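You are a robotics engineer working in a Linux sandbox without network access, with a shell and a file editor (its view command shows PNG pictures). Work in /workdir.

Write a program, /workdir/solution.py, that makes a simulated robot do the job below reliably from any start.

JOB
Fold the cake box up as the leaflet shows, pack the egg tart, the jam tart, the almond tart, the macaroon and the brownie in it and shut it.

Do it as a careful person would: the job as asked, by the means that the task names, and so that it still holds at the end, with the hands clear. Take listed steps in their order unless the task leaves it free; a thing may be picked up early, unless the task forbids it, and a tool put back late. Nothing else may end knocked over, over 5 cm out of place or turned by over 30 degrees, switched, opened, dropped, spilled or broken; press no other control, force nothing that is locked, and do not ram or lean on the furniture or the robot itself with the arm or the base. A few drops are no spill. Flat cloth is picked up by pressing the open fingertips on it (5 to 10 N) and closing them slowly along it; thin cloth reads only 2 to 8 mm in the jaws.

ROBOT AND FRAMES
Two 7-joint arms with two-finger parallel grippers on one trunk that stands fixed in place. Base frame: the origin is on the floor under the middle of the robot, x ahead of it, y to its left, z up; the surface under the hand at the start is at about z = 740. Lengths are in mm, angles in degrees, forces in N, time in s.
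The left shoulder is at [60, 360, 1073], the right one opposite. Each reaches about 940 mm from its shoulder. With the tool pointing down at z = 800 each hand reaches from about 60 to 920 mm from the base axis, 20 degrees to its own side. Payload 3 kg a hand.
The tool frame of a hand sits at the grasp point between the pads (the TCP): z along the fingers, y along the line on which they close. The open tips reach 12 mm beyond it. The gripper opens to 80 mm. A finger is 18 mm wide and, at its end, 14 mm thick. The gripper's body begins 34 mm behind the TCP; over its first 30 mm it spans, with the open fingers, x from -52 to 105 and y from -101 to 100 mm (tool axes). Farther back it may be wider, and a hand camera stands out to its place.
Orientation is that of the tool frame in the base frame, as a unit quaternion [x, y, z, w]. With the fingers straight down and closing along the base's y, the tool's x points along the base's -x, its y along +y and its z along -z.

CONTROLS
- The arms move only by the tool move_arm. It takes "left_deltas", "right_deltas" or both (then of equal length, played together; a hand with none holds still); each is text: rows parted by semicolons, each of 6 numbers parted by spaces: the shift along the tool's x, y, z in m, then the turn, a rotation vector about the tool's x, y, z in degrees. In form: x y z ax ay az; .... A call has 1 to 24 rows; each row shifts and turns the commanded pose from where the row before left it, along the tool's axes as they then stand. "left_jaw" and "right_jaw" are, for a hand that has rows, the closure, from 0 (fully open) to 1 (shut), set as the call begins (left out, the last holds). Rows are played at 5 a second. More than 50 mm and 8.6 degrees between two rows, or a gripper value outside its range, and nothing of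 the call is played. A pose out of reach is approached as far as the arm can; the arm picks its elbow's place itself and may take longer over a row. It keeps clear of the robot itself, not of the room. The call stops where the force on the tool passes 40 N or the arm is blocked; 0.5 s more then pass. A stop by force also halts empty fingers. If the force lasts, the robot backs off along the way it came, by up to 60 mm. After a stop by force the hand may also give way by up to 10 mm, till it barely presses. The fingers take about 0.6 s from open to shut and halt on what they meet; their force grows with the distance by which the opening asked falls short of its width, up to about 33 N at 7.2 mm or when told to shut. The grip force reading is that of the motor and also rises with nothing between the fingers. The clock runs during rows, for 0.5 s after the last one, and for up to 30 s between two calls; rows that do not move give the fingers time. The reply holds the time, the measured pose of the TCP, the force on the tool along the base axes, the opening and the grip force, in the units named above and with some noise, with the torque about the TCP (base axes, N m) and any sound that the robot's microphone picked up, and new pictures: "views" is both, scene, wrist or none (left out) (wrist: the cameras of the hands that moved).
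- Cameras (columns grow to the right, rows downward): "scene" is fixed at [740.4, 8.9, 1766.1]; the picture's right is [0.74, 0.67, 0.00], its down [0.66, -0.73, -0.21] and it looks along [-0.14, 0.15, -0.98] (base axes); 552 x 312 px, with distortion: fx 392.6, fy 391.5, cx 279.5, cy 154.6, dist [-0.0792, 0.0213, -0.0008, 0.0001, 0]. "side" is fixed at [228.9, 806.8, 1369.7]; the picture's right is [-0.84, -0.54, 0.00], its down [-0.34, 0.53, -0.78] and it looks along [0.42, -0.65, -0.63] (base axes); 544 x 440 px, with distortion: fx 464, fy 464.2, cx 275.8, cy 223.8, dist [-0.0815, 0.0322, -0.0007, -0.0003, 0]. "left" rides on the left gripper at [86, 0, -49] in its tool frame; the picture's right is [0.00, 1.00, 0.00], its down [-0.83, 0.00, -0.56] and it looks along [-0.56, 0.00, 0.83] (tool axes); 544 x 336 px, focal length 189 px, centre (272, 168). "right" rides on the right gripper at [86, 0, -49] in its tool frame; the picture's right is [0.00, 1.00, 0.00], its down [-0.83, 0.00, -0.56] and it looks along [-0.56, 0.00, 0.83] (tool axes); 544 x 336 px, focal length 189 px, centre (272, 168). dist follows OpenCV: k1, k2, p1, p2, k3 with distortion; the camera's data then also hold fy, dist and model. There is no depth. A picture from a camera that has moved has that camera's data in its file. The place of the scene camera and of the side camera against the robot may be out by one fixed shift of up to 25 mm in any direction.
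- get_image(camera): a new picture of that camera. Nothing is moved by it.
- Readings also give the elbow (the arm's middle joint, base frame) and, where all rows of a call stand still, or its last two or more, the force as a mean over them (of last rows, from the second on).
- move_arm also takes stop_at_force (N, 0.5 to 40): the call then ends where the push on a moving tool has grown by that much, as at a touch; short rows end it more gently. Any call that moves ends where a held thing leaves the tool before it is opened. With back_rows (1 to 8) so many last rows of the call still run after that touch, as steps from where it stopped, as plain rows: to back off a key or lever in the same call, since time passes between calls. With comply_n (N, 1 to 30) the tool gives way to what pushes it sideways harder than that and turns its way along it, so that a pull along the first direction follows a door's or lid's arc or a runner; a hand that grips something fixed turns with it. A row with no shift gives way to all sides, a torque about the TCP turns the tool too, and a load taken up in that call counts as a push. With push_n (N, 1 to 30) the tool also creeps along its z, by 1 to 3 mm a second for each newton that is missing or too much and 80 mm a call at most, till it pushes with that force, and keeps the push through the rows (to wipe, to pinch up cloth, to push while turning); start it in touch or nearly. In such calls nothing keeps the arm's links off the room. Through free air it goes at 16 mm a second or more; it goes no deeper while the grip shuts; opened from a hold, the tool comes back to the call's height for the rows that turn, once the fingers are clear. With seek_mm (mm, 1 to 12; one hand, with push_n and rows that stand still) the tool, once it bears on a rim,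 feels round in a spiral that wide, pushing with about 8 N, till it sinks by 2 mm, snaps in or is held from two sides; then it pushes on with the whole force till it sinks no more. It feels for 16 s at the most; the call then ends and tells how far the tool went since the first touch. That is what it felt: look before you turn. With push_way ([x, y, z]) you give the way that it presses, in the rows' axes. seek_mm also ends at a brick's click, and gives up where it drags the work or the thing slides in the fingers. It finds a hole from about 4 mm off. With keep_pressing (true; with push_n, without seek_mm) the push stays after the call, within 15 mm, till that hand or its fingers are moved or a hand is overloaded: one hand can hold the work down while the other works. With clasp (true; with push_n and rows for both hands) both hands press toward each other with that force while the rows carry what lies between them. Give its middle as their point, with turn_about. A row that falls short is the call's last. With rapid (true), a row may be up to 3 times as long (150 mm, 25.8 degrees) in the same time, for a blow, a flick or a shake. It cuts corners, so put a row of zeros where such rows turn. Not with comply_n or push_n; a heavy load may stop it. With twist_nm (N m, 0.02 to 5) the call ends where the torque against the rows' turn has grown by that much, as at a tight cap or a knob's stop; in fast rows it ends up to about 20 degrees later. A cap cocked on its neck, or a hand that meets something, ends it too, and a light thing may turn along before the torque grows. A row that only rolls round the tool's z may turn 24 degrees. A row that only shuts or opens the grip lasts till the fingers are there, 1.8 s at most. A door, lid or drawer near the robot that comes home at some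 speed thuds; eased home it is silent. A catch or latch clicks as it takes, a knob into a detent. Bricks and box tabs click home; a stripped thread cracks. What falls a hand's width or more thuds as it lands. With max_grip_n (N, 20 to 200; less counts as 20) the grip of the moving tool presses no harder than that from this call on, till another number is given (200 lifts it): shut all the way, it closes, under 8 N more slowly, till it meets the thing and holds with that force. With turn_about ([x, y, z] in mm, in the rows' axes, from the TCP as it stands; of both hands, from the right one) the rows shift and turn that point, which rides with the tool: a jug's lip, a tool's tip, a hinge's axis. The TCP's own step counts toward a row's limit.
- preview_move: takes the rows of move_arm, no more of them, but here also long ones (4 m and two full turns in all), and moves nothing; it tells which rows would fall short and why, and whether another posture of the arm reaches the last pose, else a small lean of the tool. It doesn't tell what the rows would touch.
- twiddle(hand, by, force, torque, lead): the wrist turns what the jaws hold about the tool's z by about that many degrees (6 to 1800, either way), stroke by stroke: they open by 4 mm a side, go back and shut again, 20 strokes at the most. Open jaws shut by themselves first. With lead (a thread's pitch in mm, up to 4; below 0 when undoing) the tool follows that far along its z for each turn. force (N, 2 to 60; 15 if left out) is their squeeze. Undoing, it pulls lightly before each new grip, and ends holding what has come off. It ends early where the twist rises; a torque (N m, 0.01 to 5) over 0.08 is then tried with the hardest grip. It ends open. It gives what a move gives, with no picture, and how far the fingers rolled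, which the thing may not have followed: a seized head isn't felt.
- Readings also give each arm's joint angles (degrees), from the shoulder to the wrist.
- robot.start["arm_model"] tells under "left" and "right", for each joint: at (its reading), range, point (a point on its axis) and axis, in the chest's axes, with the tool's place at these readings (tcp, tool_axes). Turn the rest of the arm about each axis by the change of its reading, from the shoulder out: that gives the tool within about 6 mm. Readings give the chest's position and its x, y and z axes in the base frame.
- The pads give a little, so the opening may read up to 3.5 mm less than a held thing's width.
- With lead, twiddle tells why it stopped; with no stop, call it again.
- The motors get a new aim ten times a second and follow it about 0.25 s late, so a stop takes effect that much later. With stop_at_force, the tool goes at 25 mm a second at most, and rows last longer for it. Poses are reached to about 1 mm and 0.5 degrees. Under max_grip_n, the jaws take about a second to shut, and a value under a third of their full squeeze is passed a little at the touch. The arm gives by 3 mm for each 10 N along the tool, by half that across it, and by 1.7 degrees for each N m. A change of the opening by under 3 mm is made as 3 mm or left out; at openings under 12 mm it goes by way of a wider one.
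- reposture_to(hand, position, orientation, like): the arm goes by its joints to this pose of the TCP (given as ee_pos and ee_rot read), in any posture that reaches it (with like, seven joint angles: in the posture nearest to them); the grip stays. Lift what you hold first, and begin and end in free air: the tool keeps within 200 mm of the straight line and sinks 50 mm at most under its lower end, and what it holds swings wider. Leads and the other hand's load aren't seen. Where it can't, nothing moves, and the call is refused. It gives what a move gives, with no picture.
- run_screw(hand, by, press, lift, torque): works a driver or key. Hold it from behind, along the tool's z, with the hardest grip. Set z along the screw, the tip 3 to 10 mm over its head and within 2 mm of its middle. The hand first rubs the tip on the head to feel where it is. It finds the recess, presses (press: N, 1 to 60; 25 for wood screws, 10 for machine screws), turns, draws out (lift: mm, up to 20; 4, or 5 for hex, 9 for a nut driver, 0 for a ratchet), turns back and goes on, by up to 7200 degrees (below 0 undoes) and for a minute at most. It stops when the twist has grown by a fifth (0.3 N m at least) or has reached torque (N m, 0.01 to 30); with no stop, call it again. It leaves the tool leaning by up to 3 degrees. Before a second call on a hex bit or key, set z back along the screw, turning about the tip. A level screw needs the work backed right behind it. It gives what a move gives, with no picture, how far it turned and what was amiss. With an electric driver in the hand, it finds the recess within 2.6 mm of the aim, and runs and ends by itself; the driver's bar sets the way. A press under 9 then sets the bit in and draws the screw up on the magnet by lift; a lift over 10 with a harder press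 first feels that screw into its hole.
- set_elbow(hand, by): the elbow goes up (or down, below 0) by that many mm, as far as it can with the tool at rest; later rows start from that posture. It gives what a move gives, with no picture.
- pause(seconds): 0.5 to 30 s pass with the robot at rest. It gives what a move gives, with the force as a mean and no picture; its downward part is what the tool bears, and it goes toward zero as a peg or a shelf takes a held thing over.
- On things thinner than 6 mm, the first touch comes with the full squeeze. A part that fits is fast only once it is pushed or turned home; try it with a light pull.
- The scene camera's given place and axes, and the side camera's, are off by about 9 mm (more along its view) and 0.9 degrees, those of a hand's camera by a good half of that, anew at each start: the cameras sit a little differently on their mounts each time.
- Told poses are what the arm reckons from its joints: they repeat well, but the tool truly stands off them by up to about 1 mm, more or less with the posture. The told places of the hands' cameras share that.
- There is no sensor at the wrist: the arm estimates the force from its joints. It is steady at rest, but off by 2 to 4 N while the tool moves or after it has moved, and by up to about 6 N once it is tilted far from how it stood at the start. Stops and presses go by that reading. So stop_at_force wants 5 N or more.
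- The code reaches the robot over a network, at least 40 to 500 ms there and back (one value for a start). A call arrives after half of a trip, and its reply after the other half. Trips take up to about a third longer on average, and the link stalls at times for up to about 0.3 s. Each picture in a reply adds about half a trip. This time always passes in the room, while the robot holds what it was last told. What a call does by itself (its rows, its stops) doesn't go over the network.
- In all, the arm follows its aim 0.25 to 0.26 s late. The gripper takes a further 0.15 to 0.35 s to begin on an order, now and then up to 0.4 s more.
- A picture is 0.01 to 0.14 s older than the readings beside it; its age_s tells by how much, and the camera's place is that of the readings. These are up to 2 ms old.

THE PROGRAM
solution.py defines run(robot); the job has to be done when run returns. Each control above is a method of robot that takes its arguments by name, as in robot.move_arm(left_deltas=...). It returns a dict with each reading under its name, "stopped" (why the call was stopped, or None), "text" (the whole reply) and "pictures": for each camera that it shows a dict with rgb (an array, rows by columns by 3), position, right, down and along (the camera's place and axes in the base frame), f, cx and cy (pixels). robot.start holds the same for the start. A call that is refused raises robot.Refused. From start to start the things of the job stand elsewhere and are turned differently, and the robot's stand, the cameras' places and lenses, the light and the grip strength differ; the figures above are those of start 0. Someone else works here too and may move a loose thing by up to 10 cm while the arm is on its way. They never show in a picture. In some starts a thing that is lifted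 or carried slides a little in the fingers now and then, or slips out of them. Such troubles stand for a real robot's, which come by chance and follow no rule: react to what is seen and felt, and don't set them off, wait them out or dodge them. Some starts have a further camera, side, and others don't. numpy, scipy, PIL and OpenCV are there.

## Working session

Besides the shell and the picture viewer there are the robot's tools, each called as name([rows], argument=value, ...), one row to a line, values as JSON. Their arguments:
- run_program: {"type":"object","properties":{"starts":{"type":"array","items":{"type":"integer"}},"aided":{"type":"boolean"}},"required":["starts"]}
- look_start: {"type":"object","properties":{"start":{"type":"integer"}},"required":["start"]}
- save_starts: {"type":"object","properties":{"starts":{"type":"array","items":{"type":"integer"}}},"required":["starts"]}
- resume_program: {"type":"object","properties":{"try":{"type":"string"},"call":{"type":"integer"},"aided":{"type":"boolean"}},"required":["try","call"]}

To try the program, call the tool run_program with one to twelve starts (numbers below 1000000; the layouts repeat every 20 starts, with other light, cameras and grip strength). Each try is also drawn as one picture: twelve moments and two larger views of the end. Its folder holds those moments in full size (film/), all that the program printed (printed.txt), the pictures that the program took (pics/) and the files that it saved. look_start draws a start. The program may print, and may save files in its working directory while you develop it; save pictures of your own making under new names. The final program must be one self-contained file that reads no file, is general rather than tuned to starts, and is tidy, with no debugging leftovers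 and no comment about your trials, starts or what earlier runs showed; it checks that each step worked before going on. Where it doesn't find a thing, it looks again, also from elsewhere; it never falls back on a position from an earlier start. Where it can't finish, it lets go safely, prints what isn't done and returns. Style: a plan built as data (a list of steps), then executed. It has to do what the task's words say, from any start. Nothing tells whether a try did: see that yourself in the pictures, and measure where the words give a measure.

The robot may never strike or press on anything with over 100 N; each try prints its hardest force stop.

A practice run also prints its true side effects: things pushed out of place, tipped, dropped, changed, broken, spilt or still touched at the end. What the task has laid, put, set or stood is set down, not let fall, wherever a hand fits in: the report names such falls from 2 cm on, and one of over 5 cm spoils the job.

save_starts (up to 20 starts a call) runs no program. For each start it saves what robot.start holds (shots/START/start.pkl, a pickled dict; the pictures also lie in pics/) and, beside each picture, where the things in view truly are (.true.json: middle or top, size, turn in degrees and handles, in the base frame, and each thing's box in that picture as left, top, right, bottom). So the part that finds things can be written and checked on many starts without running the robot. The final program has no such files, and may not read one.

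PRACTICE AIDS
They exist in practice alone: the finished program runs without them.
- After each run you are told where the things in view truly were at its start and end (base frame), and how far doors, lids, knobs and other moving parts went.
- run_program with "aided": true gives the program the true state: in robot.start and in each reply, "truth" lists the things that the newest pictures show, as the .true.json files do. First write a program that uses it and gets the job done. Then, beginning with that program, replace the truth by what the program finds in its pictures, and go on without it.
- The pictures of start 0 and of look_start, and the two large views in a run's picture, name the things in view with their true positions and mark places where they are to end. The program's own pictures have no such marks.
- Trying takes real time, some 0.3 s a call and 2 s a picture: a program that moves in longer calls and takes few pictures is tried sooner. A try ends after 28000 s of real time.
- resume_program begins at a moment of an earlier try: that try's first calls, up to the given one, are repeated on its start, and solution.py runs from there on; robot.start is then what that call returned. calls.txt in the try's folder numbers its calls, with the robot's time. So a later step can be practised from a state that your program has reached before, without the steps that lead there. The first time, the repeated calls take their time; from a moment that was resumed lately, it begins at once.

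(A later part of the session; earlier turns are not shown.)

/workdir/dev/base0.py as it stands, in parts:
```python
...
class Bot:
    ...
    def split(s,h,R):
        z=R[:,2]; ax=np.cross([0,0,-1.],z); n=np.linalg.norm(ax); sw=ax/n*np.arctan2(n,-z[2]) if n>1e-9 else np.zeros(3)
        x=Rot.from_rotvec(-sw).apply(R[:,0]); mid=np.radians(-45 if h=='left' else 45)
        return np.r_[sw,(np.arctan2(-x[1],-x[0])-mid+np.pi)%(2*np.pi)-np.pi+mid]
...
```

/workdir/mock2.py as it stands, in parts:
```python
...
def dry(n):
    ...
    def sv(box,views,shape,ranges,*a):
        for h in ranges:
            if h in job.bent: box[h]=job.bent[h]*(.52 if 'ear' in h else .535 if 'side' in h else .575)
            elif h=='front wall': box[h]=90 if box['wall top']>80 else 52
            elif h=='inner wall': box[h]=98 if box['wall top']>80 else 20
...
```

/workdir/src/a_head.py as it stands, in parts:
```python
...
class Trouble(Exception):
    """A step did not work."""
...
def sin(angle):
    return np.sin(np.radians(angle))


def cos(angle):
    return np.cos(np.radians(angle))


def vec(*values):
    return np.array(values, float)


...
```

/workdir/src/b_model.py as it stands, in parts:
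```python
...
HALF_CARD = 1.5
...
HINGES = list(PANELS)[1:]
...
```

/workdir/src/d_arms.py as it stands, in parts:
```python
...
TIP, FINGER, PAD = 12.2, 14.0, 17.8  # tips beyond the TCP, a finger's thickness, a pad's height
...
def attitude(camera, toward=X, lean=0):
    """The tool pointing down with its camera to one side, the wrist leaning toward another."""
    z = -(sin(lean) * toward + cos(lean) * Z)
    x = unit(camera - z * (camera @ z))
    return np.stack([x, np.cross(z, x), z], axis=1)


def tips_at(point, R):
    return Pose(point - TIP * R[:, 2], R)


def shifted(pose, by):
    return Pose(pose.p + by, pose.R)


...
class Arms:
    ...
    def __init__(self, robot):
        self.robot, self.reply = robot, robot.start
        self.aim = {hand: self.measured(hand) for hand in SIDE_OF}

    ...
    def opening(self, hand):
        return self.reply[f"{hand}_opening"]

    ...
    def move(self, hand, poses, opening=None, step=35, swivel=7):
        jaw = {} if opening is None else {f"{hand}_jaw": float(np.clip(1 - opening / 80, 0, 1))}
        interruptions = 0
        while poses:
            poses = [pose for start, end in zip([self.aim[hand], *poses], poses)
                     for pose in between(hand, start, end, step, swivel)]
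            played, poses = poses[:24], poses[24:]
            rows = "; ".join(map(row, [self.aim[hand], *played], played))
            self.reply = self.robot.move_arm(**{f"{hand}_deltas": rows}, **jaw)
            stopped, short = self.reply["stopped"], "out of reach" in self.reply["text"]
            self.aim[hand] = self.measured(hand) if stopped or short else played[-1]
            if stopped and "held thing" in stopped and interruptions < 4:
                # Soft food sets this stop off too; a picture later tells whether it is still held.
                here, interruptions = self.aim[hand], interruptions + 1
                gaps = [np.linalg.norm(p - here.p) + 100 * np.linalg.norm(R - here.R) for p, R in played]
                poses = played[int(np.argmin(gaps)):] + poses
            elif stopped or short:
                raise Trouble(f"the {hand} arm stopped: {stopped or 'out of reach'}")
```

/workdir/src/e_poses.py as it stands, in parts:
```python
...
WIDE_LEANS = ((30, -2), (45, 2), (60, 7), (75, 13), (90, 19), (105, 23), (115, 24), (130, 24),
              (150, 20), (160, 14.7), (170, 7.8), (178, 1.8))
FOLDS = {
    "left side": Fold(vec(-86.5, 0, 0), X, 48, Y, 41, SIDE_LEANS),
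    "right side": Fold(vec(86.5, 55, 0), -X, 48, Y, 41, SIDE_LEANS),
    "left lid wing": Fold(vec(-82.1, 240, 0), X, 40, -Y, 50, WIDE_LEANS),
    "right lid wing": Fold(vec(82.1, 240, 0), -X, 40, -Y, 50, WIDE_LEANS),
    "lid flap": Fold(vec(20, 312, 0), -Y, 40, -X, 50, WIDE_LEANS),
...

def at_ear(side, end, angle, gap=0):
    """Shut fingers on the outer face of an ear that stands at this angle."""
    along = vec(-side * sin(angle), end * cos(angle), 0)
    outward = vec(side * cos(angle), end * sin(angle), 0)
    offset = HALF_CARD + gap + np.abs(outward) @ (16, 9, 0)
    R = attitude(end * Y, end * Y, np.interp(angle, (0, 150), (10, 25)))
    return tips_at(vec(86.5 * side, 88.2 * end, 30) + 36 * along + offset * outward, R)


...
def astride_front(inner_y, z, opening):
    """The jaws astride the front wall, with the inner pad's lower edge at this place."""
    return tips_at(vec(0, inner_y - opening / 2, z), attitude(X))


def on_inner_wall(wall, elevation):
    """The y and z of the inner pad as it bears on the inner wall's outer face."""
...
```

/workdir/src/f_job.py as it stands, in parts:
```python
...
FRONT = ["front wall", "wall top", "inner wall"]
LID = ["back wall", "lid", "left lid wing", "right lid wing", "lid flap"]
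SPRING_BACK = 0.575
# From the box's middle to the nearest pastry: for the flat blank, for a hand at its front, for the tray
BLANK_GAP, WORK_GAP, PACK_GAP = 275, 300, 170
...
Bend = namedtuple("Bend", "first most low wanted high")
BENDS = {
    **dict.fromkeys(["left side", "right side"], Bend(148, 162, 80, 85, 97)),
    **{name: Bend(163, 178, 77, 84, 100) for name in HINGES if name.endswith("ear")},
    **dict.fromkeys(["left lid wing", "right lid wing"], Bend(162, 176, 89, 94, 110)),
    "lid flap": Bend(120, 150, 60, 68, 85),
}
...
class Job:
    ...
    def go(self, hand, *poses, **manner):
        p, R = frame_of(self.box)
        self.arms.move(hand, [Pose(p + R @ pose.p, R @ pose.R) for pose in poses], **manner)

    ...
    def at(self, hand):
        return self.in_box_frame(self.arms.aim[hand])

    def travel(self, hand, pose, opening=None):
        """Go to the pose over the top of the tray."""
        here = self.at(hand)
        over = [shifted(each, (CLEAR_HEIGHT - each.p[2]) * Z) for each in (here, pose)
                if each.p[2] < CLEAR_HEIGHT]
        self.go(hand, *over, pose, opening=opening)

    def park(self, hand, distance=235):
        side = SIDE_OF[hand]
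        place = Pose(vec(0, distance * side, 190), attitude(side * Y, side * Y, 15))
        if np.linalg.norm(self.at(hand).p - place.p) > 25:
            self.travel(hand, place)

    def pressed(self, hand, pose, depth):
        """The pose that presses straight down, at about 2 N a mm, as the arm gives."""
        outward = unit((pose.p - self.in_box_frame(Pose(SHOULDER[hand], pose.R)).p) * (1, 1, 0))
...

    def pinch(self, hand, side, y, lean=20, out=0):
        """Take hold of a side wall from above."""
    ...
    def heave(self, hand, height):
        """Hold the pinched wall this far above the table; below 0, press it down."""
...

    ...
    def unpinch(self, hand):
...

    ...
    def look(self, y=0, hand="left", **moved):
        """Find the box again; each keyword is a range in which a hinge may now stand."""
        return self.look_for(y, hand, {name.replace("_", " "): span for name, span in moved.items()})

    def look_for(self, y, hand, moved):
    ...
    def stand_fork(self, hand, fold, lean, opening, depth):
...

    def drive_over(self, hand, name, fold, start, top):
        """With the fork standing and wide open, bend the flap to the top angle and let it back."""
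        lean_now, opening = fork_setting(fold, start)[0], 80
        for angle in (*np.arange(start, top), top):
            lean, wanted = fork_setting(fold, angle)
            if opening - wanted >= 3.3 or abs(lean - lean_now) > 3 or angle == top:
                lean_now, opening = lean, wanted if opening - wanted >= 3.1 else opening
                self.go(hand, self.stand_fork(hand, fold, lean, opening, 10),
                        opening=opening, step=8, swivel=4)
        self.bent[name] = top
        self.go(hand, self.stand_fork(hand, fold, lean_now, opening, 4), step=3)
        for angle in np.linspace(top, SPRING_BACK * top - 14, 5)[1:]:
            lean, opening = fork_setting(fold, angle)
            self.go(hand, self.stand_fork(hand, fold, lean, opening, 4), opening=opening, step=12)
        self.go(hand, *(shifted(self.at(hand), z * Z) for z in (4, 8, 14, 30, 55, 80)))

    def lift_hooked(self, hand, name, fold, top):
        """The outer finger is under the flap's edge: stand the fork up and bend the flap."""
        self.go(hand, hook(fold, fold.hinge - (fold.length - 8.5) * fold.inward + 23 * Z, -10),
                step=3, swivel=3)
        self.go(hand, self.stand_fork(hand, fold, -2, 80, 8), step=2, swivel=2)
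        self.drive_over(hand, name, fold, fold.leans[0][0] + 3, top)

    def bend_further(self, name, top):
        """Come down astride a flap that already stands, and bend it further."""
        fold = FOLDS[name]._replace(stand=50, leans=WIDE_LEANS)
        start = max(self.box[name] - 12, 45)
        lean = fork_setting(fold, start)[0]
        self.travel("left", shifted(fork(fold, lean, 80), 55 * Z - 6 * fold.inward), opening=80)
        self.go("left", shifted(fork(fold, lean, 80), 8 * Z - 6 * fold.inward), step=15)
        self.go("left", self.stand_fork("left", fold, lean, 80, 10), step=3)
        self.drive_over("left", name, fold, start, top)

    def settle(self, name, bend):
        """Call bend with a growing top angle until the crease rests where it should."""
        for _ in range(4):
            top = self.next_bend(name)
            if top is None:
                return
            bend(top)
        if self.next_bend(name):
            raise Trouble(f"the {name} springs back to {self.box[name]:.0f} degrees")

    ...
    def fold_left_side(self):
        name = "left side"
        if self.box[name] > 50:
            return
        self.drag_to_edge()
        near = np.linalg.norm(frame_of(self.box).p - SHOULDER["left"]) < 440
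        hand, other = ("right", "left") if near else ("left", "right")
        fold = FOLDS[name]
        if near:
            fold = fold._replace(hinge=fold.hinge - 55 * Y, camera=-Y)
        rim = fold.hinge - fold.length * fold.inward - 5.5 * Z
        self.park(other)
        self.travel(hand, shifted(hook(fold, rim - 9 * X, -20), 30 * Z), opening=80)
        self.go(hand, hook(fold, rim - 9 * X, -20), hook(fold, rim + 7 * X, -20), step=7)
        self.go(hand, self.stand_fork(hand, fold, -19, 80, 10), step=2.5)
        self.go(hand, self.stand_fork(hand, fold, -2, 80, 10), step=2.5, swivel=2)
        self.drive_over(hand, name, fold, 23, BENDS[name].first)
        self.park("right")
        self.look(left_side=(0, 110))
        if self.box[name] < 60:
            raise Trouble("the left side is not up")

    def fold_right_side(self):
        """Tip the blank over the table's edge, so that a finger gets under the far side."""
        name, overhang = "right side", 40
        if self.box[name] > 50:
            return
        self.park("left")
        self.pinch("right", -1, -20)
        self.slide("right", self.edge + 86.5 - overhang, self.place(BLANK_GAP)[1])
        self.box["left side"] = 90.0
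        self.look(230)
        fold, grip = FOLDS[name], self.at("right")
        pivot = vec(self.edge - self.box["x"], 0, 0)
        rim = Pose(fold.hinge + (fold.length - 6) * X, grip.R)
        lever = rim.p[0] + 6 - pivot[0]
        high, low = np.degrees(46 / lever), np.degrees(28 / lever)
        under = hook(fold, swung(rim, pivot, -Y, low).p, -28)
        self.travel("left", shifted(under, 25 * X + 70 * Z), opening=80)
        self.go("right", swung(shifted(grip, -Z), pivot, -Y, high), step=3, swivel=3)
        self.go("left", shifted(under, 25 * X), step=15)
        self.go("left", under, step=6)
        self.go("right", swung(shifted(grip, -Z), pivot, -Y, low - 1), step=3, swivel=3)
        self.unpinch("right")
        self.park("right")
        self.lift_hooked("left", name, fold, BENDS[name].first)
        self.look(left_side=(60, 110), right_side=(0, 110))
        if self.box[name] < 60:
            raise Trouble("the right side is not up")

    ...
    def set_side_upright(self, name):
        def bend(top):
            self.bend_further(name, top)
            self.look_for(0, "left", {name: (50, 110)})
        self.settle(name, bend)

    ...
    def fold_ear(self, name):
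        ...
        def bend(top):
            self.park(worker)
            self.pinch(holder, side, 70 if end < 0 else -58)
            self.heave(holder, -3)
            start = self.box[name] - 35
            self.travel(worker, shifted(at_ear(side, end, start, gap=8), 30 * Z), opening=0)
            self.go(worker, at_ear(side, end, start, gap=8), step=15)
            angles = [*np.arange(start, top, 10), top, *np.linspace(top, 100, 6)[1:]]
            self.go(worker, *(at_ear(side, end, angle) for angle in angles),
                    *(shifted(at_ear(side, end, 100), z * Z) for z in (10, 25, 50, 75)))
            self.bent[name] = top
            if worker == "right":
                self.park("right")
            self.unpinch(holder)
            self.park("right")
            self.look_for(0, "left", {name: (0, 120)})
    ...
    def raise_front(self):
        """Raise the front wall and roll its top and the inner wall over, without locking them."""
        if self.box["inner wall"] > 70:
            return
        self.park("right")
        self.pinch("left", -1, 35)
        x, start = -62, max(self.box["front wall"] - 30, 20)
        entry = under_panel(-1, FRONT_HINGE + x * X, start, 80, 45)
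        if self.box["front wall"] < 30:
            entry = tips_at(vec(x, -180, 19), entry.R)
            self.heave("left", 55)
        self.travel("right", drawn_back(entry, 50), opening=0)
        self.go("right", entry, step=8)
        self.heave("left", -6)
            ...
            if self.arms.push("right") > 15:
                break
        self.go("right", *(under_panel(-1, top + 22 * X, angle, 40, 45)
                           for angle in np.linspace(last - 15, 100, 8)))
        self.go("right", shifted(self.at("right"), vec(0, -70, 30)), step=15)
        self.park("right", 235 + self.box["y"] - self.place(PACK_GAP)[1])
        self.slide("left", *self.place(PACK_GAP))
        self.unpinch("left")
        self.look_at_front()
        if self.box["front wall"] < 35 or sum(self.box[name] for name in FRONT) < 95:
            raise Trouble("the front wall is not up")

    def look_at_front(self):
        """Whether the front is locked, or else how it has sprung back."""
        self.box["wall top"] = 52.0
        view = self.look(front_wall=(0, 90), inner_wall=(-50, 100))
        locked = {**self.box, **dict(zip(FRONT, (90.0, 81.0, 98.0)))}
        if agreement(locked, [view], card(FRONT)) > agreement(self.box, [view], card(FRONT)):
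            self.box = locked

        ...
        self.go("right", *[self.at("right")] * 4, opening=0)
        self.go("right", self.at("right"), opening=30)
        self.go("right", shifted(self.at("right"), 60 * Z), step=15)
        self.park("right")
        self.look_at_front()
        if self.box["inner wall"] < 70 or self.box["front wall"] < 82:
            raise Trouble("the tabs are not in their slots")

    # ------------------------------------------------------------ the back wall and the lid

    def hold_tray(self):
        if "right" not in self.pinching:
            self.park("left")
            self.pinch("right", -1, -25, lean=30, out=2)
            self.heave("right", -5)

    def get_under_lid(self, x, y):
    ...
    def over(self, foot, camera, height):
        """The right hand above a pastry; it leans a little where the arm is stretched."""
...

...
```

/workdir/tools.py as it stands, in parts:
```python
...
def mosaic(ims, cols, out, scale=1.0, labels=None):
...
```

View /workdir/tmp/a.png

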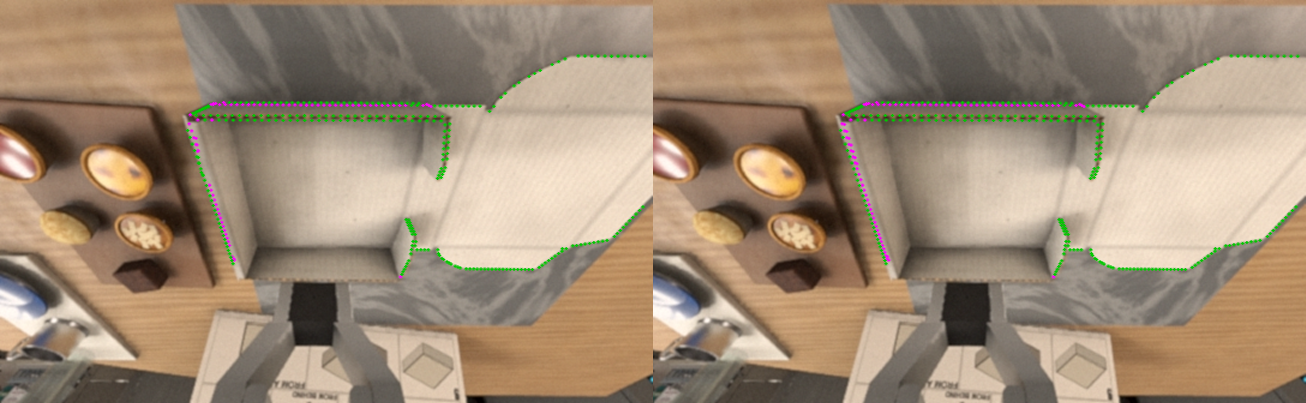

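```bash
cd /workdir && python3 - <<'E'
f=open('src/f_job.py').read()
def rep(a,b):
    global f
    assert f.count(a)==1,(f.count(a),a)
    f=f.replace(a,b)
a=f.index('    def look_at_front(self):'); b=f.index('    # ------------------------------------------------------------ the back wall and the lid')
f=f[:a]+'''    def front_is_locked(self):
        """Look at the front wall: it springs well back unless the tabs hold it."""
        self.box["wall top"] = 52.0
        self.look(front_wall=(0, 90), inner_wall=(-50, 100))
        if self.box["front wall"] > 78:
            self.box.update(zip([*FRONT, "left front ear", "right front ear"], (90, 81, 99, 90, 90)))
        return self.box["front wall"] > 78

    def lock_front(self):
        """Press the inner wall down and squeeze it against the front wall: the tabs click in."""
        wall, elevation = self.box["front wall"], sum(self.box[name] for name in FRONT)
        if wall > 78:
            return
        pin = tips_at(vec(0, 215, 3), attitude(Y, Y, 12))
        self.travel("left", shifted(pin, 10 * Z), opening=0)
        self.go("left", self.pressed("left", pin, 7), step=4)
        y, z = on_inner_wall(wall, elevation)
        self.travel("right", astride_front(y - 8, z + 40, 54), opening=54)
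        self.go("right", astride_front(y - 8, z + 6, 54), step=15)
        self.go("right", *(astride_front(*on_inner_wall(*stage), 54)
                           for stage in np.linspace((wall, elevation), (87, 190), 6)), step=5)
        for dip in (22, 35, 47, 58, 68, 78):
            y, z = -84.8 + 39.5 * cos(dip - 2), 49.5 - 39.5 * sin(dip - 2)
            self.go("right", astride_front(y, z, y + 93.5), opening=y + 93.5, step=3)
        self.arms.clicks = 0
        self.go("right", *[astride_front(-83, 12, 8)] * 3, opening=0)
        for _ in range(5):
            # The tabs scrape over the base: rocking the hand eases them along.
            if self.arms.opening("right") > 12.5:
                self.go("right", astride_front(-94, 15, 0), step=2)
            if self.arms.clicks < 2:
                self.go("right", astride_front(-88.3, 8, 0), step=2)
        self.go("right", astride_front(-88.3, 12, 0), opening=30)
        self.go("right", astride_front(-88.3, 70, 0), step=15)
        if self.arms.clicks < 2:
            self.go("right", *[self.at("right")] * 3, opening=0)
            self.go("right", self.pressed("right", astride_front(-88.3, 51.5, 0), 9), step=3)
        self.park("right")
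        if not self.front_is_locked():
            raise Trouble("the tabs are not in their slots")

'''+f[b:]
rep('''        self.look_at_front()
        if self.box["front wall"] < 35 or sum(self.box[name] for name in FRONT) < 95:
            raise''','''        if not self.front_is_locked() and sum(self.box[name] for name in FRONT) < 95:
            raise''')
rep('''        if self.box["inner wall"] > 70:
            return
        self.park("right")
        self.pinch("left", -1, 35)''','''        if self.box["front wall"] > 78:
            return
        self.park("right")
        self.pinch("left", -1, 35)''')
rep('''        return self.look_for(y, hand, {name.replace''','''        self.look_for(y, hand, {name.replace''')
rep('''        def bend(top):
            self.bend_further(name, top)
            self.look_for(0, "left", {name: (50, 110)})
''','''        """The right hand holds the opposite wall, the left one pushes this one over."""
        side = -1 if "left" in name else 1

        def bend(top):
            self.park("left")
            self.pinch("right", -side, -58, lean=25)
            self.heave("right", -7)
            start = self.box[name] - 14
            self.travel("left", shifted(at_side(side, start), 35 * Z), opening=0)
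            self.go("left", at_side(side, start), step=12)
            self.go("left", *(at_side(side, angle) for angle in (*np.arange(start, top, 6), top, top)))
            self.go("left", *(at_side(side, angle) for angle in np.linspace(top, 78, 9)[1:]),
                    *(shifted(at_side(side, 78), z * Z) for z in (12, 35, 65)))
            self.bent[name] = top
            self.unpinch("right")
            self.park("right")
            self.look_for(0, "left", {name: (50, 110)})
''')
rep('''            angles = [*np.arange(start, top, 10), top, *np.linspace(top, 100, 6)[1:]]
            self.go(worker, *(at_ear(side, end, angle) for angle in angles),
''','''            self.go(worker, *(at_ear(side, end, angle) for angle in (*np.arange(start, top, 10), top, top)))
            self.go(worker, *(at_ear(side, end, angle) for angle in np.linspace(top, 100, 6)[1:]),
''')
rep('''    **dict.fromkeys(["left side", "right side"], Bend(148, 162, 80, 85, 97)),
    **{name: Bend(163, 178, 77, 84, 100) for name in HINGES if name.endswith("ear")},
''','''    **dict.fromkeys(["left side", "right side"], Bend(154, 172, 84, 87.5, 97)),
    **dict.fromkeys(["left front ear", "right front ear"], Bend(163, 182, 77, 83, 100)),
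    **dict.fromkeys(["left back ear", "right back ear"], Bend(176, 186, 84, 88, 100)),
''')
rep('''        self.bent[name] = top
        self.go(hand, self.stand_fork(hand, fold, lean_now, opening, 4), step=3)''','''        self.go(hand, self.stand_fork(hand, fold, lean_now, opening, 4), step=3)''')
rep('''    def drive_over(self, hand, name, fold, start, top):''','''    def drive_over(self, hand, fold, start, top):''')
rep('''    def lift_hooked(self, hand, name, fold, top):''','''    def lift_hooked(self, hand, fold, top):''')
f=f.replace('drive_over(hand, name, fold','drive_over(hand, fold').replace('drive_over("left", name, fold','drive_over("left", fold').replace('lift_hooked("left", name, fold','lift_hooked("left", fold')
f=f.replace('BENDS[name].first)\n        self.park("right")\n        self.look(left_side','FIRST_LIFT)\n        self.park("right")\n        self.look(left_side').replace('lift_hooked("left", fold, BENDS[name].first)','lift_hooked("left", fold, FIRST_LIFT)')
rep('SPRING_BACK = 0.575\n','SPRING_BACK, FIRST_LIFT = 0.575, 142\n')
rep('''            bend(top)
        if self.next''','''            bend(top)
            self.bent[name] = top
        if self.next''')
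f=f.replace('''            self.bent[name] = top
            self.unpinch("right")''','''            self.unpinch("right")''').replace('''            self.bent[name] = top
            if worker''','''            if worker''')
rep('''        fold = FOLDS[name]._replace(stand=50, leans=WIDE_LEANS)
''','''        fold = FOLDS[name]
''')
open('src/f_job.py','w').write(f)
f=open('src/e_poses.py').read()
rep('def at_ear(','''def at_side(side, angle):
    """The shut left fingers on the outer face of a side wall that stands at this angle."""
    along, outward = vec(side * cos(angle), 0, sin(angle)), vec(side * sin(angle), 0, -cos(angle))
    corner = vec(86.5 * side, 25, HALF_CARD) + 38 * along + HALF_CARD * outward
    return tips_at(corner + vec(FINGER * side, 0, 9 * sin(22)), attitude(Y, Y, 22))


def at_ear(''')
open('src/e_poses.py','w').write(f)
f=open('src/d_arms.py').read()
rep('''self.robot, self.reply = robot, robot.start''','''self.robot, self.reply, self.clicks = robot, robot.start, 0''')
rep('''            stopped, short =''','''            self.clicks += self.reply["text"].partition("heard:")[2].count("click")
            stopped, short =''')
open('src/d_arms.py','w').write(f)
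E
./build; timeout 500 python3 mock2.py 12 | tail -n +23 | cut -c1-200
```

```text
Traceback (most recent call last):
  File "/workdir/mock2.py", line 60, in <module>
    for a in sys.argv[1:]: dry(int(a))
                           ~~~^^^^^^^^
  File "/workdir/mock2.py", line 53, in dry
    m.step=s.what[:22]; t=m.t; s.action(job,*s.arguments)
                               ~~~~~~~~^^^^^^^^^^^^^^^^^^
  File "<string>", line 946, in fold_left_side
Trouble: the left side is not up
```

```bash
cd /workdir && python3 - <<'E'
m=open('mock2.py').read()
m=m.replace("""            if h in job.bent: box[h]=job.bent[h]*(.52 if 'ear' in h else .535 if 'side' in h else .575)
""","""            if h in BENDS: box[h]=76 if 'side' in h and 'upright' not in m.full else BENDS[h].wanted
""").replace("m.step=s.what[:22];","m.step=s.what[:22]; m.full=s.what;").replace("90 if box['wall top']>80 else 52","90 if 'lock' in m.full else 52")
open('mock2.py','w').write(m)
E
(timeout 500 python3 mock2.py 12 11 | cut -c1-200)
```

```text
layout 12 edge 341 pmax -14.0 409 calls 823 s
    fold up the right side | l reposture 
    fold up the front wall | r raise_front:1048 clear(15,l5,l6)
    fold the left lid wing | l hook_lid_flap:1149 clear(12,cam,l5); l reposture ; l hook_lid_flap:1152 clear(24,l5,l5)
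layout 11 edge 494 pmax 12.0 408 calls 818 s
```

run_program(starts=[12,11,10], aided=true)

```text
start 12: the program ran to its end; ended at 268 s after 153 calls; force stops 1, the hardest at 41 N; side effects: none; picture: runs/049_start12/film.png
truly, at the start (base frame, mm): cake box middle [612.0, 265.0, 741.0], turned 15.0 degrees; egg tart middle [584.0, -98.0, 761.0], turned 92.0 degrees; cake box inside top [611.0, 267.0, 743.0], turned 15.0 degrees; jam tart middle [581.0, -14.0, 761.0], turned 96.0 degrees; almond tart middle [500.0, -102.0, 761.0], turned 100.0 degrees; macaroon middle [496.0, -18.0, 762.0], turned 104.0 degrees; brownie middle [413.0, -63.0, 761.0], turned 108.0 degrees; blue saucer middle [670.0, -250.0, 758.0], turned -90.0 degrees; glass holder middle [790.0, -247.0, 775.0], turned -90.0 degrees; brown pastry board middle [498.0, -60.0, 745.0], turned 92.0 degrees; white serving board middle [765.0, -250.0, 745.0], turned -90.0 degrees; cake box left side middle [505.0, 237.0, 741.0], turned to 0.0 degrees (shut 90.0, open 0.0); cake box left back ear middle [475.0, 348.0, 741.0], turned to 0.0 degrees (shut 90.0, open 0.0); tall coffee glass middle [885.0, -270.0, 806.0], turned -90.0 degrees; cake box left front ear middle [535.0, 123.0, 741.0], turned to -0.0 degrees (shut 90.0, open 0.0); cake box inner wall middle [655.0, 101.0, 741.0], turned to 0.0 degrees (shut 90.0, open 0.0)
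truly, at the end (base frame, mm): cake box middle [542.0, 288.0, 742.0], turned -10.0 degrees; egg tart middle [584.0, -98.0, 761.0], turned 92.0 degrees; cake box inside top [542.0, 290.0, 743.0], turned -10.0 degrees; jam tart middle [581.0, -14.0, 761.0], turned 96.0 degrees; almond tart middle [500.0, -102.0, 761.0], turned 100.0 degrees; macaroon middle [496.0, -18.0, 762.0], turned 104.0 degrees; brownie middle [413.0, -63.0, 761.0], turned 108.0 degrees; cake box lid middle [580.0, 511.0, 741.0], turned to 0.0 degrees (shut 90.0, open 0.0); cake box left lid wing middle [481.0, 531.0, 742.0], turned to 0.2 degrees (shut 90.0, open 0.0); cake box left back ear middle [472.0, 417.0, 765.0], turned to -4.3 degrees (shut 90.0, open 0.0); cake box inner wall middle [513.0, 120.0, 742.0], turned to 0.0 degrees (shut 90.0, open 0.0); cake box wall top middle [518.0, 147.0, 742.0], turned to -0.0 degrees (shut 90.0, open 0.0); cake box left front ear middle [433.0, 187.0, 765.0], turned to -4.0 degrees (shut 90.0, open 0.0); cake box lid flap middle [598.0, 615.0, 742.0], turned to 0.0 degrees (shut 90.0, open 0.0); cake box back wall middle [561.0, 402.0, 742.0], turned to -0.0 degrees (shut 90.0, open 0.0); brown pastry board middle [498.0, -60.0, 745.0], turned 92.0 degrees
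truly, parts that move: cake box left side turns from 90 (shut) to 0 (open) degrees: 0 at the start, 0 to 143.6 on the way, 85.1 at the end; cake box left back ear turns from 90 (shut) to 0 (open) degrees: 0 at the start, -17 to 0 on the way, -4.3 at the end; cake box left front ear turns from 90 (shut) to 0 (open) degrees: -0 at the start, -16.6 to -0 on the way, -4 at the end; cake box inner wall turns from 90 (shut) to 0 (open) degrees: 0 at the start, 0 to 0 on the way, 0 at the end; cake box wall top turns from 90 (shut) to 0 (open) degrees: -0 at the start, -0 to -0 on the way, -0 at the end; cake box front wall turns from 90 (shut) to 0 (open) degrees: -0 at the start, -0 to 0.2 on the way, 0 at the end; cake box right front ear turns from 90 (shut) to 0 (open) degrees: -0 at the start, -0 to -0 on the way, 0 at the end; cake box right side turns from 90 (shut) to 0 (open) degrees: 0 at the start, 0 to 130.6 on the way, 69.6 at the end
Could not set the left side upright: the left arm stopped: stopped in row 21 (left hand): the force on the tool passed its limit at 41 N (the readings are from after the stop); the commanded pose is now the measured one
FAILED at step 4 call 153

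start 11: the program ran to its end; ended at 37 s after 15 calls; force stops 0; side effects: none; picture: runs/049_start11/film.png
truly, at the start (base frame, mm): cake box middle [726.0, 272.0, 741.0], turned -3.0 degrees; egg tart middle [615.0, 12.0, 761.0], turned -90.0 degrees; cake box inside top [726.0, 274.0, 743.0], turned -3.0 degrees; jam tart middle [615.0, -72.0, 761.0], turned -86.0 degrees; almond tart middle [700.0, 12.0, 761.0], turned -82.0 degrees; macaroon middle [700.0, -72.0, 762.0], turned -78.0 degrees; brownie middle [785.0, -30.0, 761.0], turned -74.0 degrees; cake box left side middle [615.0, 279.0, 741.0], turned to 0.0 degrees (shut 90.0, open 0.0); cake box left back ear middle [622.0, 394.0, 741.0], turned to 0.0 degrees (shut 90.0, open 0.0); cake box left front ear middle [609.0, 161.0, 741.0], turned to -0.0 degrees (shut 90.0, open 0.0); cake box back wall middle [732.0, 388.0, 741.0], turned to -0.0 degrees (shut 90.0, open 0.0); cake box front wall middle [719.0, 157.0, 741.0], turned to -0.0 degrees (shut 90.0, open 0.0); brown pastry board middle [700.0, -30.0, 745.0], turned -90.0 degrees; red napkin middle [668.0, -427.0, 768.0], its own corners [[647.0, -397.0, 741.0], [666.0, -551.0, 741.0], [764.0, -363.0, 767.0], [682.0, -278.0, 749.0]], 21% lying open; cake box wall top middle [717.0, 129.0, 741.0], turned to -0.0 degrees (shut 90.0, open 0.0); cake box inner wall middle [716.0, 103.0, 741.0], turned to 0.0 degrees (shut 90.0, open 0.0)
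truly, at the end (base frame, mm): cake box middle [726.0, 272.0, 741.0], turned -3.0 degrees; egg tart middle [615.0, 12.0, 761.0], turned -90.0 degrees; cake box inside top [726.0, 274.0, 743.0], turned -3.0 degrees; jam tart middle [615.0, -72.0, 761.0], turned -86.0 degrees; almond tart middle [700.0, 12.0, 761.0], turned -82.0 degrees; macaroon middle [700.0, -72.0, 762.0], turned -78.0 degrees; brownie middle [785.0, -30.0, 761.0], turned -74.0 degrees; cake box lid middle [738.0, 498.0, 741.0], turned to 0.0 degrees (shut 90.0, open 0.0); brown pastry board middle [700.0, -30.0, 745.0], turned -90.0 degrees; cake box inner wall middle [716.0, 103.0, 741.0], turned to 0.0 degrees (shut 90.0, open 0.0); cake box wall top middle [717.0, 129.0, 741.0], turned to -0.0 degrees (shut 90.0, open 0.0); cake box lid flap middle [744.0, 604.0, 741.0], turned to 0.0 degrees (shut 90.0, open 0.0); cake box left lid wing middle [638.0, 507.0, 741.0], turned to 0.0 degrees (shut 90.0, open 0.0); cake box right lid wing middle [839.0, 496.0, 741.0], turned to 0.0 degrees (shut 90.0, open 0.0); cake box back wall middle [732.0, 388.0, 741.0], turned to -0.0 degrees (shut 90.0, open 0.0); cake box front wall middle [719.0, 157.0, 741.0], turned to -0.0 degrees (shut 90.0, open 0.0)
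truly, parts that move: cake box left side turns from 90 (shut) to 0 (open) degrees: 0 at the start, 0 to 0 on the way, 0 at the end; cake box left back ear turns from 90 (shut) to 0 (open) degrees: 0 at the start, 0 to 0 on the way, 0 at the end; cake box left front ear turns from 90 (shut) to 0 (open) degrees: -0 at the start, -0 to -0 on the way, -0 at the end; cake box back wall turns from 90 (shut) to 0 (open) degrees: -0 at the start, -0 to -0 on the way, -0 at the end; cake box front wall turns from 90 (shut) to 0 (open) degrees: -0 at the start, -0 to -0 on the way, -0 at the end; cake box wall top turns from 90 (shut) to 0 (open) degrees: -0 at the start, -0 to -0 on the way, -0 at the end; cake box inner wall turns from 90 (shut) to 0 (open) degrees: 0 at the start, 0 to 0 on the way, 0 at the end; cake box right front ear turns from 90 (shut) to 0 (open) degrees: -0 at the start, -0 to -0 on the way, -0 at the end
Could not find the blank, the table's edge and the pastries: the pictures of the blank do not agree
FAILED at step 0 call 15

start 10: the program ran to its end; ended at 155 s after 78 calls; force stops 1, the hardest at 40 N; side effects: none; picture: runs/049_start10/film.png
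truly, at the start (base frame, mm): cake box middle [660.0, 58.0, 741.0], turned 0.0 degrees; egg tart middle [615.0, -188.0, 761.0], turned -90.0 degrees; cake box inside top [660.0, 60.0, 743.0], turned 0.0 degrees; jam tart middle [615.0, -272.0, 761.0], turned -86.0 degrees; almond tart middle [700.0, -188.0, 761.0], turned -82.0 degrees; macaroon middle [700.0, -272.0, 762.0], turned -78.0 degrees; brownie middle [785.0, -230.0, 761.0], turned -74.0 degrees; brown pastry board middle [700.0, -230.0, 745.0], turned -90.0 degrees; cake box back wall middle [661.0, 174.0, 741.0], turned to -0.0 degrees (shut 90.0, open 0.0); cake box left back ear middle [551.0, 175.0, 741.0], turned to 0.0 degrees (shut 90.0, open 0.0); cake box lid middle [662.0, 285.0, 741.0], turned to 0.0 degrees (shut 90.0, open 0.0); cake box right back ear middle [772.0, 173.0, 741.0], turned to 0.0 degrees (shut 90.0, open 0.0); cake box left lid wing middle [561.0, 289.0, 741.0], turned to 0.0 degrees (shut 90.0, open 0.0); red napkin middle [668.0, -627.0, 768.0], its own corners [[647.0, -597.0, 741.0], [666.0, -751.0, 741.0], [764.0, -563.0, 767.0], [682.0, -478.0, 749.0]], 21% lying open; cake box left side middle [550.0, 59.0, 741.0], turned to 0.0 degrees (shut 90.0, open 0.0); cake box right lid wing middle [763.0, 287.0, 741.0], turned to 0.0 degrees (shut 90.0, open 0.0)
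truly, at the end (base frame, mm): cake box middle [532.0, 110.0, 742.0], turned 0.0 degrees; egg tart middle [615.0, -188.0, 761.0], turned -90.0 degrees; cake box inside top [532.0, 111.0, 743.0], turned 0.0 degrees; jam tart middle [615.0, -272.0, 761.0], turned -86.0 degrees; almond tart middle [700.0, -188.0, 761.0], turned -82.0 degrees; macaroon middle [700.0, -272.0, 762.0], turned -78.0 degrees; brownie middle [785.0, -230.0, 761.0], turned -74.0 degrees; cake box lid middle [533.0, 336.0, 741.0], turned to 0.0 degrees (shut 90.0, open 0.0); cake box inner wall middle [532.0, -61.0, 742.0], turned to -0.0 degrees (shut 90.0, open 0.0); cake box lid flap middle [533.0, 442.0, 741.0], turned to 0.0 degrees (shut 90.0, open 0.0); cake box right lid wing middle [634.0, 339.0, 742.0], turned to 0.1 degrees (shut 90.0, open 0.0); cake box wall top middle [532.0, -34.0, 742.0], turned to -0.0 degrees (shut 90.0, open 0.0); cake box left lid wing middle [432.0, 339.0, 742.0], turned to 0.0 degrees (shut 90.0, open 0.0); cake box back wall middle [533.0, 225.0, 742.0], turned to -0.0 degrees (shut 90.0, open 0.0); cake box front wall middle [532.0, -6.0, 742.0], turned to 0.1 degrees (shut 90.0, open 0.0); cake box left back ear middle [440.0, 225.0, 765.0], turned to -1.2 degrees (shut 90.0, open 0.0)
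truly, parts that move: cake box back wall turns from 90 (shut) to 0 (open) degrees: -0 at the start, -0.4 to -0 on the way, -0 at the end; cake box left back ear turns from 90 (shut) to 0 (open) degrees: 0 at the start, -5 to 0 on the way, -1.2 at the end; cake box lid turns from 90 (shut) to 0 (open) degrees: 0 at the start, 0 to 0.2 on the way, 0 at the end; cake box right back ear turns from 90 (shut) to 0 (open) degrees: 0 at the start, -0.1 to 0 on the way, -0.1 at the end; cake box left lid wing turns from 90 (shut) to 0 (open) degrees: 0 at the start, 0 to 0 on the way, 0 at the end; cake box left side turns from 90 (shut) to 0 (open) degrees: 0 at the start, 0 to 137.2 on the way, 77.5 at the end; cake box right lid wing turns from 90 (shut) to 0 (open) degrees: 0 at the start, 0 to 0.1 on the way, 0.1 at the end; cake box inner wall turns from 90 (shut) to 0 (open) degrees: 0 at the start, 0 to 0 on the way, -0 at the end
Could not fold up the right side: the left arm stopped: stopped in row 1 (left hand): the force on the tool passed its limit at 40 N (the readings are from after the stop); the commanded pose is now the measured one
FAILED at step 2 call 78
```

```bash
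cd /workdir; ./lg 049_start12 | grep -v '^ [0-9]' | cut -c1-120|tail -n +3; tail -n 32 runs/049_start12/log.txt | head -24 | sed 's/travel:[0-9]*<//; s/  */ /g; s/\[ /[/g' | cut -c1-150; echo; ./lg 049_start10 2 | head -26 | cut -c1-110
```

```text
STEP 1 call 23 t44 fold up the left side
LOOK est [446.2, 260.0] 17.7 agree 0.95 cpu 0.2
 tru [446.0, 260.0, 742.0] 17.0 
LOOK est [440.6, 259.3] 17.7 agree 0.97 cpu 0.2
 tru [441.0, 259.0, 741.0] 17.0 
LOOK est [448.9, 263.2] 18.7 LS=75 agree 0.95 cpu 0.3
 tru [449.0, 263.0, 742.0] 18.0 LS=74
STEP 2 call 68 t117 fold up the right side
LOOK est [388.8, 259.2] 0.8 LS=90 agree 0.84 cpu 0.2
 tru [387.0, 259.0, 742.0] 0.0 LS=90
LOOK est [363.6, 255.4] 0.6 LS=70 RS=71 agree 0.88 cpu 0.4
 tru [364.0, 256.0, 741.0] 0.0 LS=74 RS=70
STEP 3 call 113 t187 slide the blank back onto the table
LOOK est [507.7, 287.2] -8.6 LS=74 RS=72 agree 0.95 cpu 0.2
 tru [508.0, 287.0, 742.0] -9.0 LS=74 RS=69
STEP 4 call 124 t209 set the left side upright
LOOK est [506.9, 286.1] -8.1 LS=75 RS=72 agree 0.88 cpu 0.2
 tru [507.0, 286.0, 742.0] -9.0 LB=-1 LF=-1 LS=78 RS=70
STEP 4 call 124 t209 set the left side upright
 125 t212 l park:694<bend:992 n13 p[0.6 236.2 188.8] F[0.2 1.9 1.9] o67/0 q[3 10 -25 128 22 53 -136] 
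 126 t214 r pinch:705<bend:993 n7 p[85.5 -76.7 82.7] F[1.7 0.1 1.2] o44/0 q[40 50 8 88 22 24 -57] 
 127 t216 r pinch:706<bend:993<set_side_upright:1004 n4 p[85.3 -58.3 41.3] F[1.5 -0.3 2.3] o44/0 q[41 57 8 81 21 24 -56] 
 128 t218 r pinch:708<bend:993<set_side_upright:1004 n4 p[85.2 -57.6 43.7] F[1.1 0.4 5.7] o3/28 q[41 57 8 81 22 24 -56] 
 129 t219 r heave:714<bend:994<set_side_upright:1004 n2 p[85.8 -57.5 43.8] F[-1.5 -4.5 17.2] o3/28 q[41 57 8 81 21 24 -56] 
 130 t221 l bend:996<set_side_upright:1004 n9 p[-121.4 30.6 82.8] F[0.5 0.5 1. ] o0/22 q[15 2 -14 161 50 30 -145] 
 131 t222 l bend:997<set_side_upright:1004 n3 p[-122. 30. 48.4] F[-0.2 -0.5 1. ] o0/21 q[15 10 -12 158 61 27 -154] 
 132 t226 l bend:998<set_side_upright:1004 n18 p[-69.2 31.2 38.1] F[-10.8 3.5 13.6] o0/22 q[17 18 -14 149 61 30 -152] 
 133 t229 l bend:999<set_side_upright:1004 n11 p[-110.5 31. 117.8] F[1.1 0.8 -0.5] o0/22 q[16 -4 -18 161 40 34 -135] 
 134 t231 r unpinch:725<bend:1001<set_side_upright:1004 n1 p[87.2 -57.4 43.3] F[1. -0.2 1.6] o40/0 q[41 57 8 81 21 23 -56] 
 135 t232 r unpinch:726<bend:1001<set_side_upright:1004 n3 p[85.5 -83.1 88.8] F[0.3 0.7 1.3] o40/0 q[38 48 9 90 22 24 -57] 
 136 t234 r park:694<bend:1002 n7 p[-0.2 -235.7 190.2] F[1.8 0.7 2.1] o40/0 q[39 13 6 128 17 28 -52] 
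 137 t238 l picture:749<look_for:762 n14 p[-45.1 1.2 165. ] F[-1.3 -0.7 -0.1] o0/22 q[8 -6 1 154 1 32 0] 
 138 t238 pic left picture:750<look_for:762<bend:1003
LOOK est [506.9, 286.1] -8.1 LS=75 RS=72 agree 0.88 cpu 0.2
 tru [507.0, 286.0, 742.0] -9.0 tilt0 LB=-1 LF=-1 LS=78 RS=70
 139 t241 l park:694<bend:992 n13 p[-0.2 234.7 189.9] F[0.4 1.4 1.3] o0/21 q[-6 9 -16 129 20 52 -134] 
 140 t243 r pinch:705<bend:993 n7 p[85.8 -77. 82.4] F[1.6 -2.3 1.8] o44/0 q[39 50 9 88 21 24 -56] 
 141 t244 r pinch:706<bend:993<set_side_upright:1004 n4 p[85.3 -58. 41.9] F[0.3 -2.1 1.6] o44/0 q[40 57 9 81 20 24 -55] 
 142 t246 r pinch:708<bend:993<set_side_upright:1004 n4 p[85.2 -57.6 43.6] F[1.1 -0.5 3.5] o3/28 q[40 57 9 81 20 24 -55] 
 143 t247 r heave:714<bend:994<set_side_upright:1004 n2 p[86. -57.2 43.4] F[-2.2 -6.3 15.7] o3/28 q[40 57 9 81 20 24 -55] 
 144 t250 l bend:996<set_side_upright:1004 n9 p[-119.2 29. 84.3] F[-0.9 1.4 0.2] o0/22 q[7 2 -5 161 51 29 -143] 
 145 t252 l bend:997<set_side_upright:1004 n3 p[-119.5 29.1 48.3] F[0.6 -0. 2. ] o0/21 q[7 10 -3 158 61 26 -153] 

STEP 2 call 55 t107 fold up the right side
 56 t111 l park:694<fold_right_side:953 n13 p[0. 234.9 191. ] F[0.6 -0.6 -1.3] o67/0 
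 57 t114 r pinch:705<fold_right_side:954 n8 p[-86.3 -36.1 82.6] F[0.6 1.5 0. ] o44/0 
 58 t115 r pinch:706<fold_right_side:954 n4 p[-86.1 -20.1 40.2] F[0.5 2.3 -0.7] o44/0 
 59 t118 r pinch:708<fold_right_side:954 n4 p[-86.4 -20.5 40.7] F[0.5 1.7 0.9] o3/44 
 60 t118 r heave:714<slide:718<fold_right_side:955 n1 p[-86.4 -20.4 41.4] F[-0.1 1.8 0.2] o3/45 
 61 t121 r slide:721<fold_right_side:955 n7 p[-86.5 -21.1 42. ] F[0.8 1.8 0.2] o3/44 
 62 t124 l picture:749<look_for:762 n14 p[-44.8 230.2 165.9] F[0.4 -0.7 -0.2] o67/0 
 63 t124 pic left picture:750<look_for:762<look:756
LOOK est [539.6, 109.6] 0.1 LS=91 agree 0.78 cpu 0.2
 tru [539.0, 109.0, 742.0] 0.0 LB=-1 LF=-1 LS=90
 64 t129 l fold_right_side:964 n15 p[112.2 53.9 110.1] F[0. 1.4 -1.8] o80/0 
 65 t131 r fold_right_side:965 n6 p[-96.5 -20. 30. ] F[-1.6 2.4 2. ] o3/44 
 66 t133 l fold_right_side:966 n5 p[112.3 54.4 39.9] F[-0.2 0.3 0.5] o80/0 
 67 t135 l fold_right_side:967 n5 p[87.8 55. 39.5] F[1.4 1.6 -0.2] o80/0 
 68 t136 r fold_right_side:968 n3 p[-92.7 -20.5 35.2] F[-0. -0.1 1.6] o3/44 
 69 t137 r unpinch:725<fold_right_side:969 n1 p[-92.8 -20.4 34.9] F[-0.2 0.1 1. ] o40/0 
 70 t139 r unpinch:726<fold_right_side:969 n3 p[-100.4 -40.9 90. ] F[-0.7 -0.2 0.6] o40/0 
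 71 t141 r park:694<fold_right_side:970 n8 p[-0.1 -235.2 191.2] F[0.8 1.7 0. ] o40/0 
 72 t143 l lift_hooked:874<fold_right_side:971 n6 p[84.6 55.2 23.4] F[0.2 0.1 -0.3] o80/0 
 73 t146 l lift_hooked:876<fold_right_side:971 n10 p[83.6 54.9 13.7] F[-3.9 0.1 17.3] o80/0 
 74 t148 l drive_over:864<lift_hooked:877<fold_right_side:971 n1 p[83.2 54.9 13.7] F[1.9 -0.2 19.8] o79/9 
 75 t149 l drive_over:864<lift_hooked:877<fold_right_side:971 n1 p[82.3 54.4 14.8] F[0.3 0.1 3.1] o76/0 STOP s
 76 t150 l release:743<let_go:734 n1 p[82.4 54.4 14.4] F[1.1 0.7 2.5] o80/0 
 77 t153 l release:744<let_go:734 n6 p[84.4 54.8 84.2] F[-0.5 -1.2 -1. ] o80/0 
 78 t155 l park:694<let_go:734 n8 p[-2.9 234.9 187.4] F[0.4 -1. -1.1] o80/0 
```

```bash
cd /workdir && python3 -c "
from tools import *
fs=sorted(glob.glob('runs/049_start11/pics/*.png')); print([f.split('/')[-1] for f in fs])
fs=[f for f in fs if ('left' in f or 'right' in f) and '000' not in f.split('/')[-1]]
mosaic([cv2.imread(f) for f in fs],3,'tmp/a.png',0.75)"
```

```text
['000_left.png', '000_right.png', '000_scene.png', '000_side.png', '001_left.png', '005_left.png', '008_left.png', '010_left.png', '015_right.png', '018_right.png']
```

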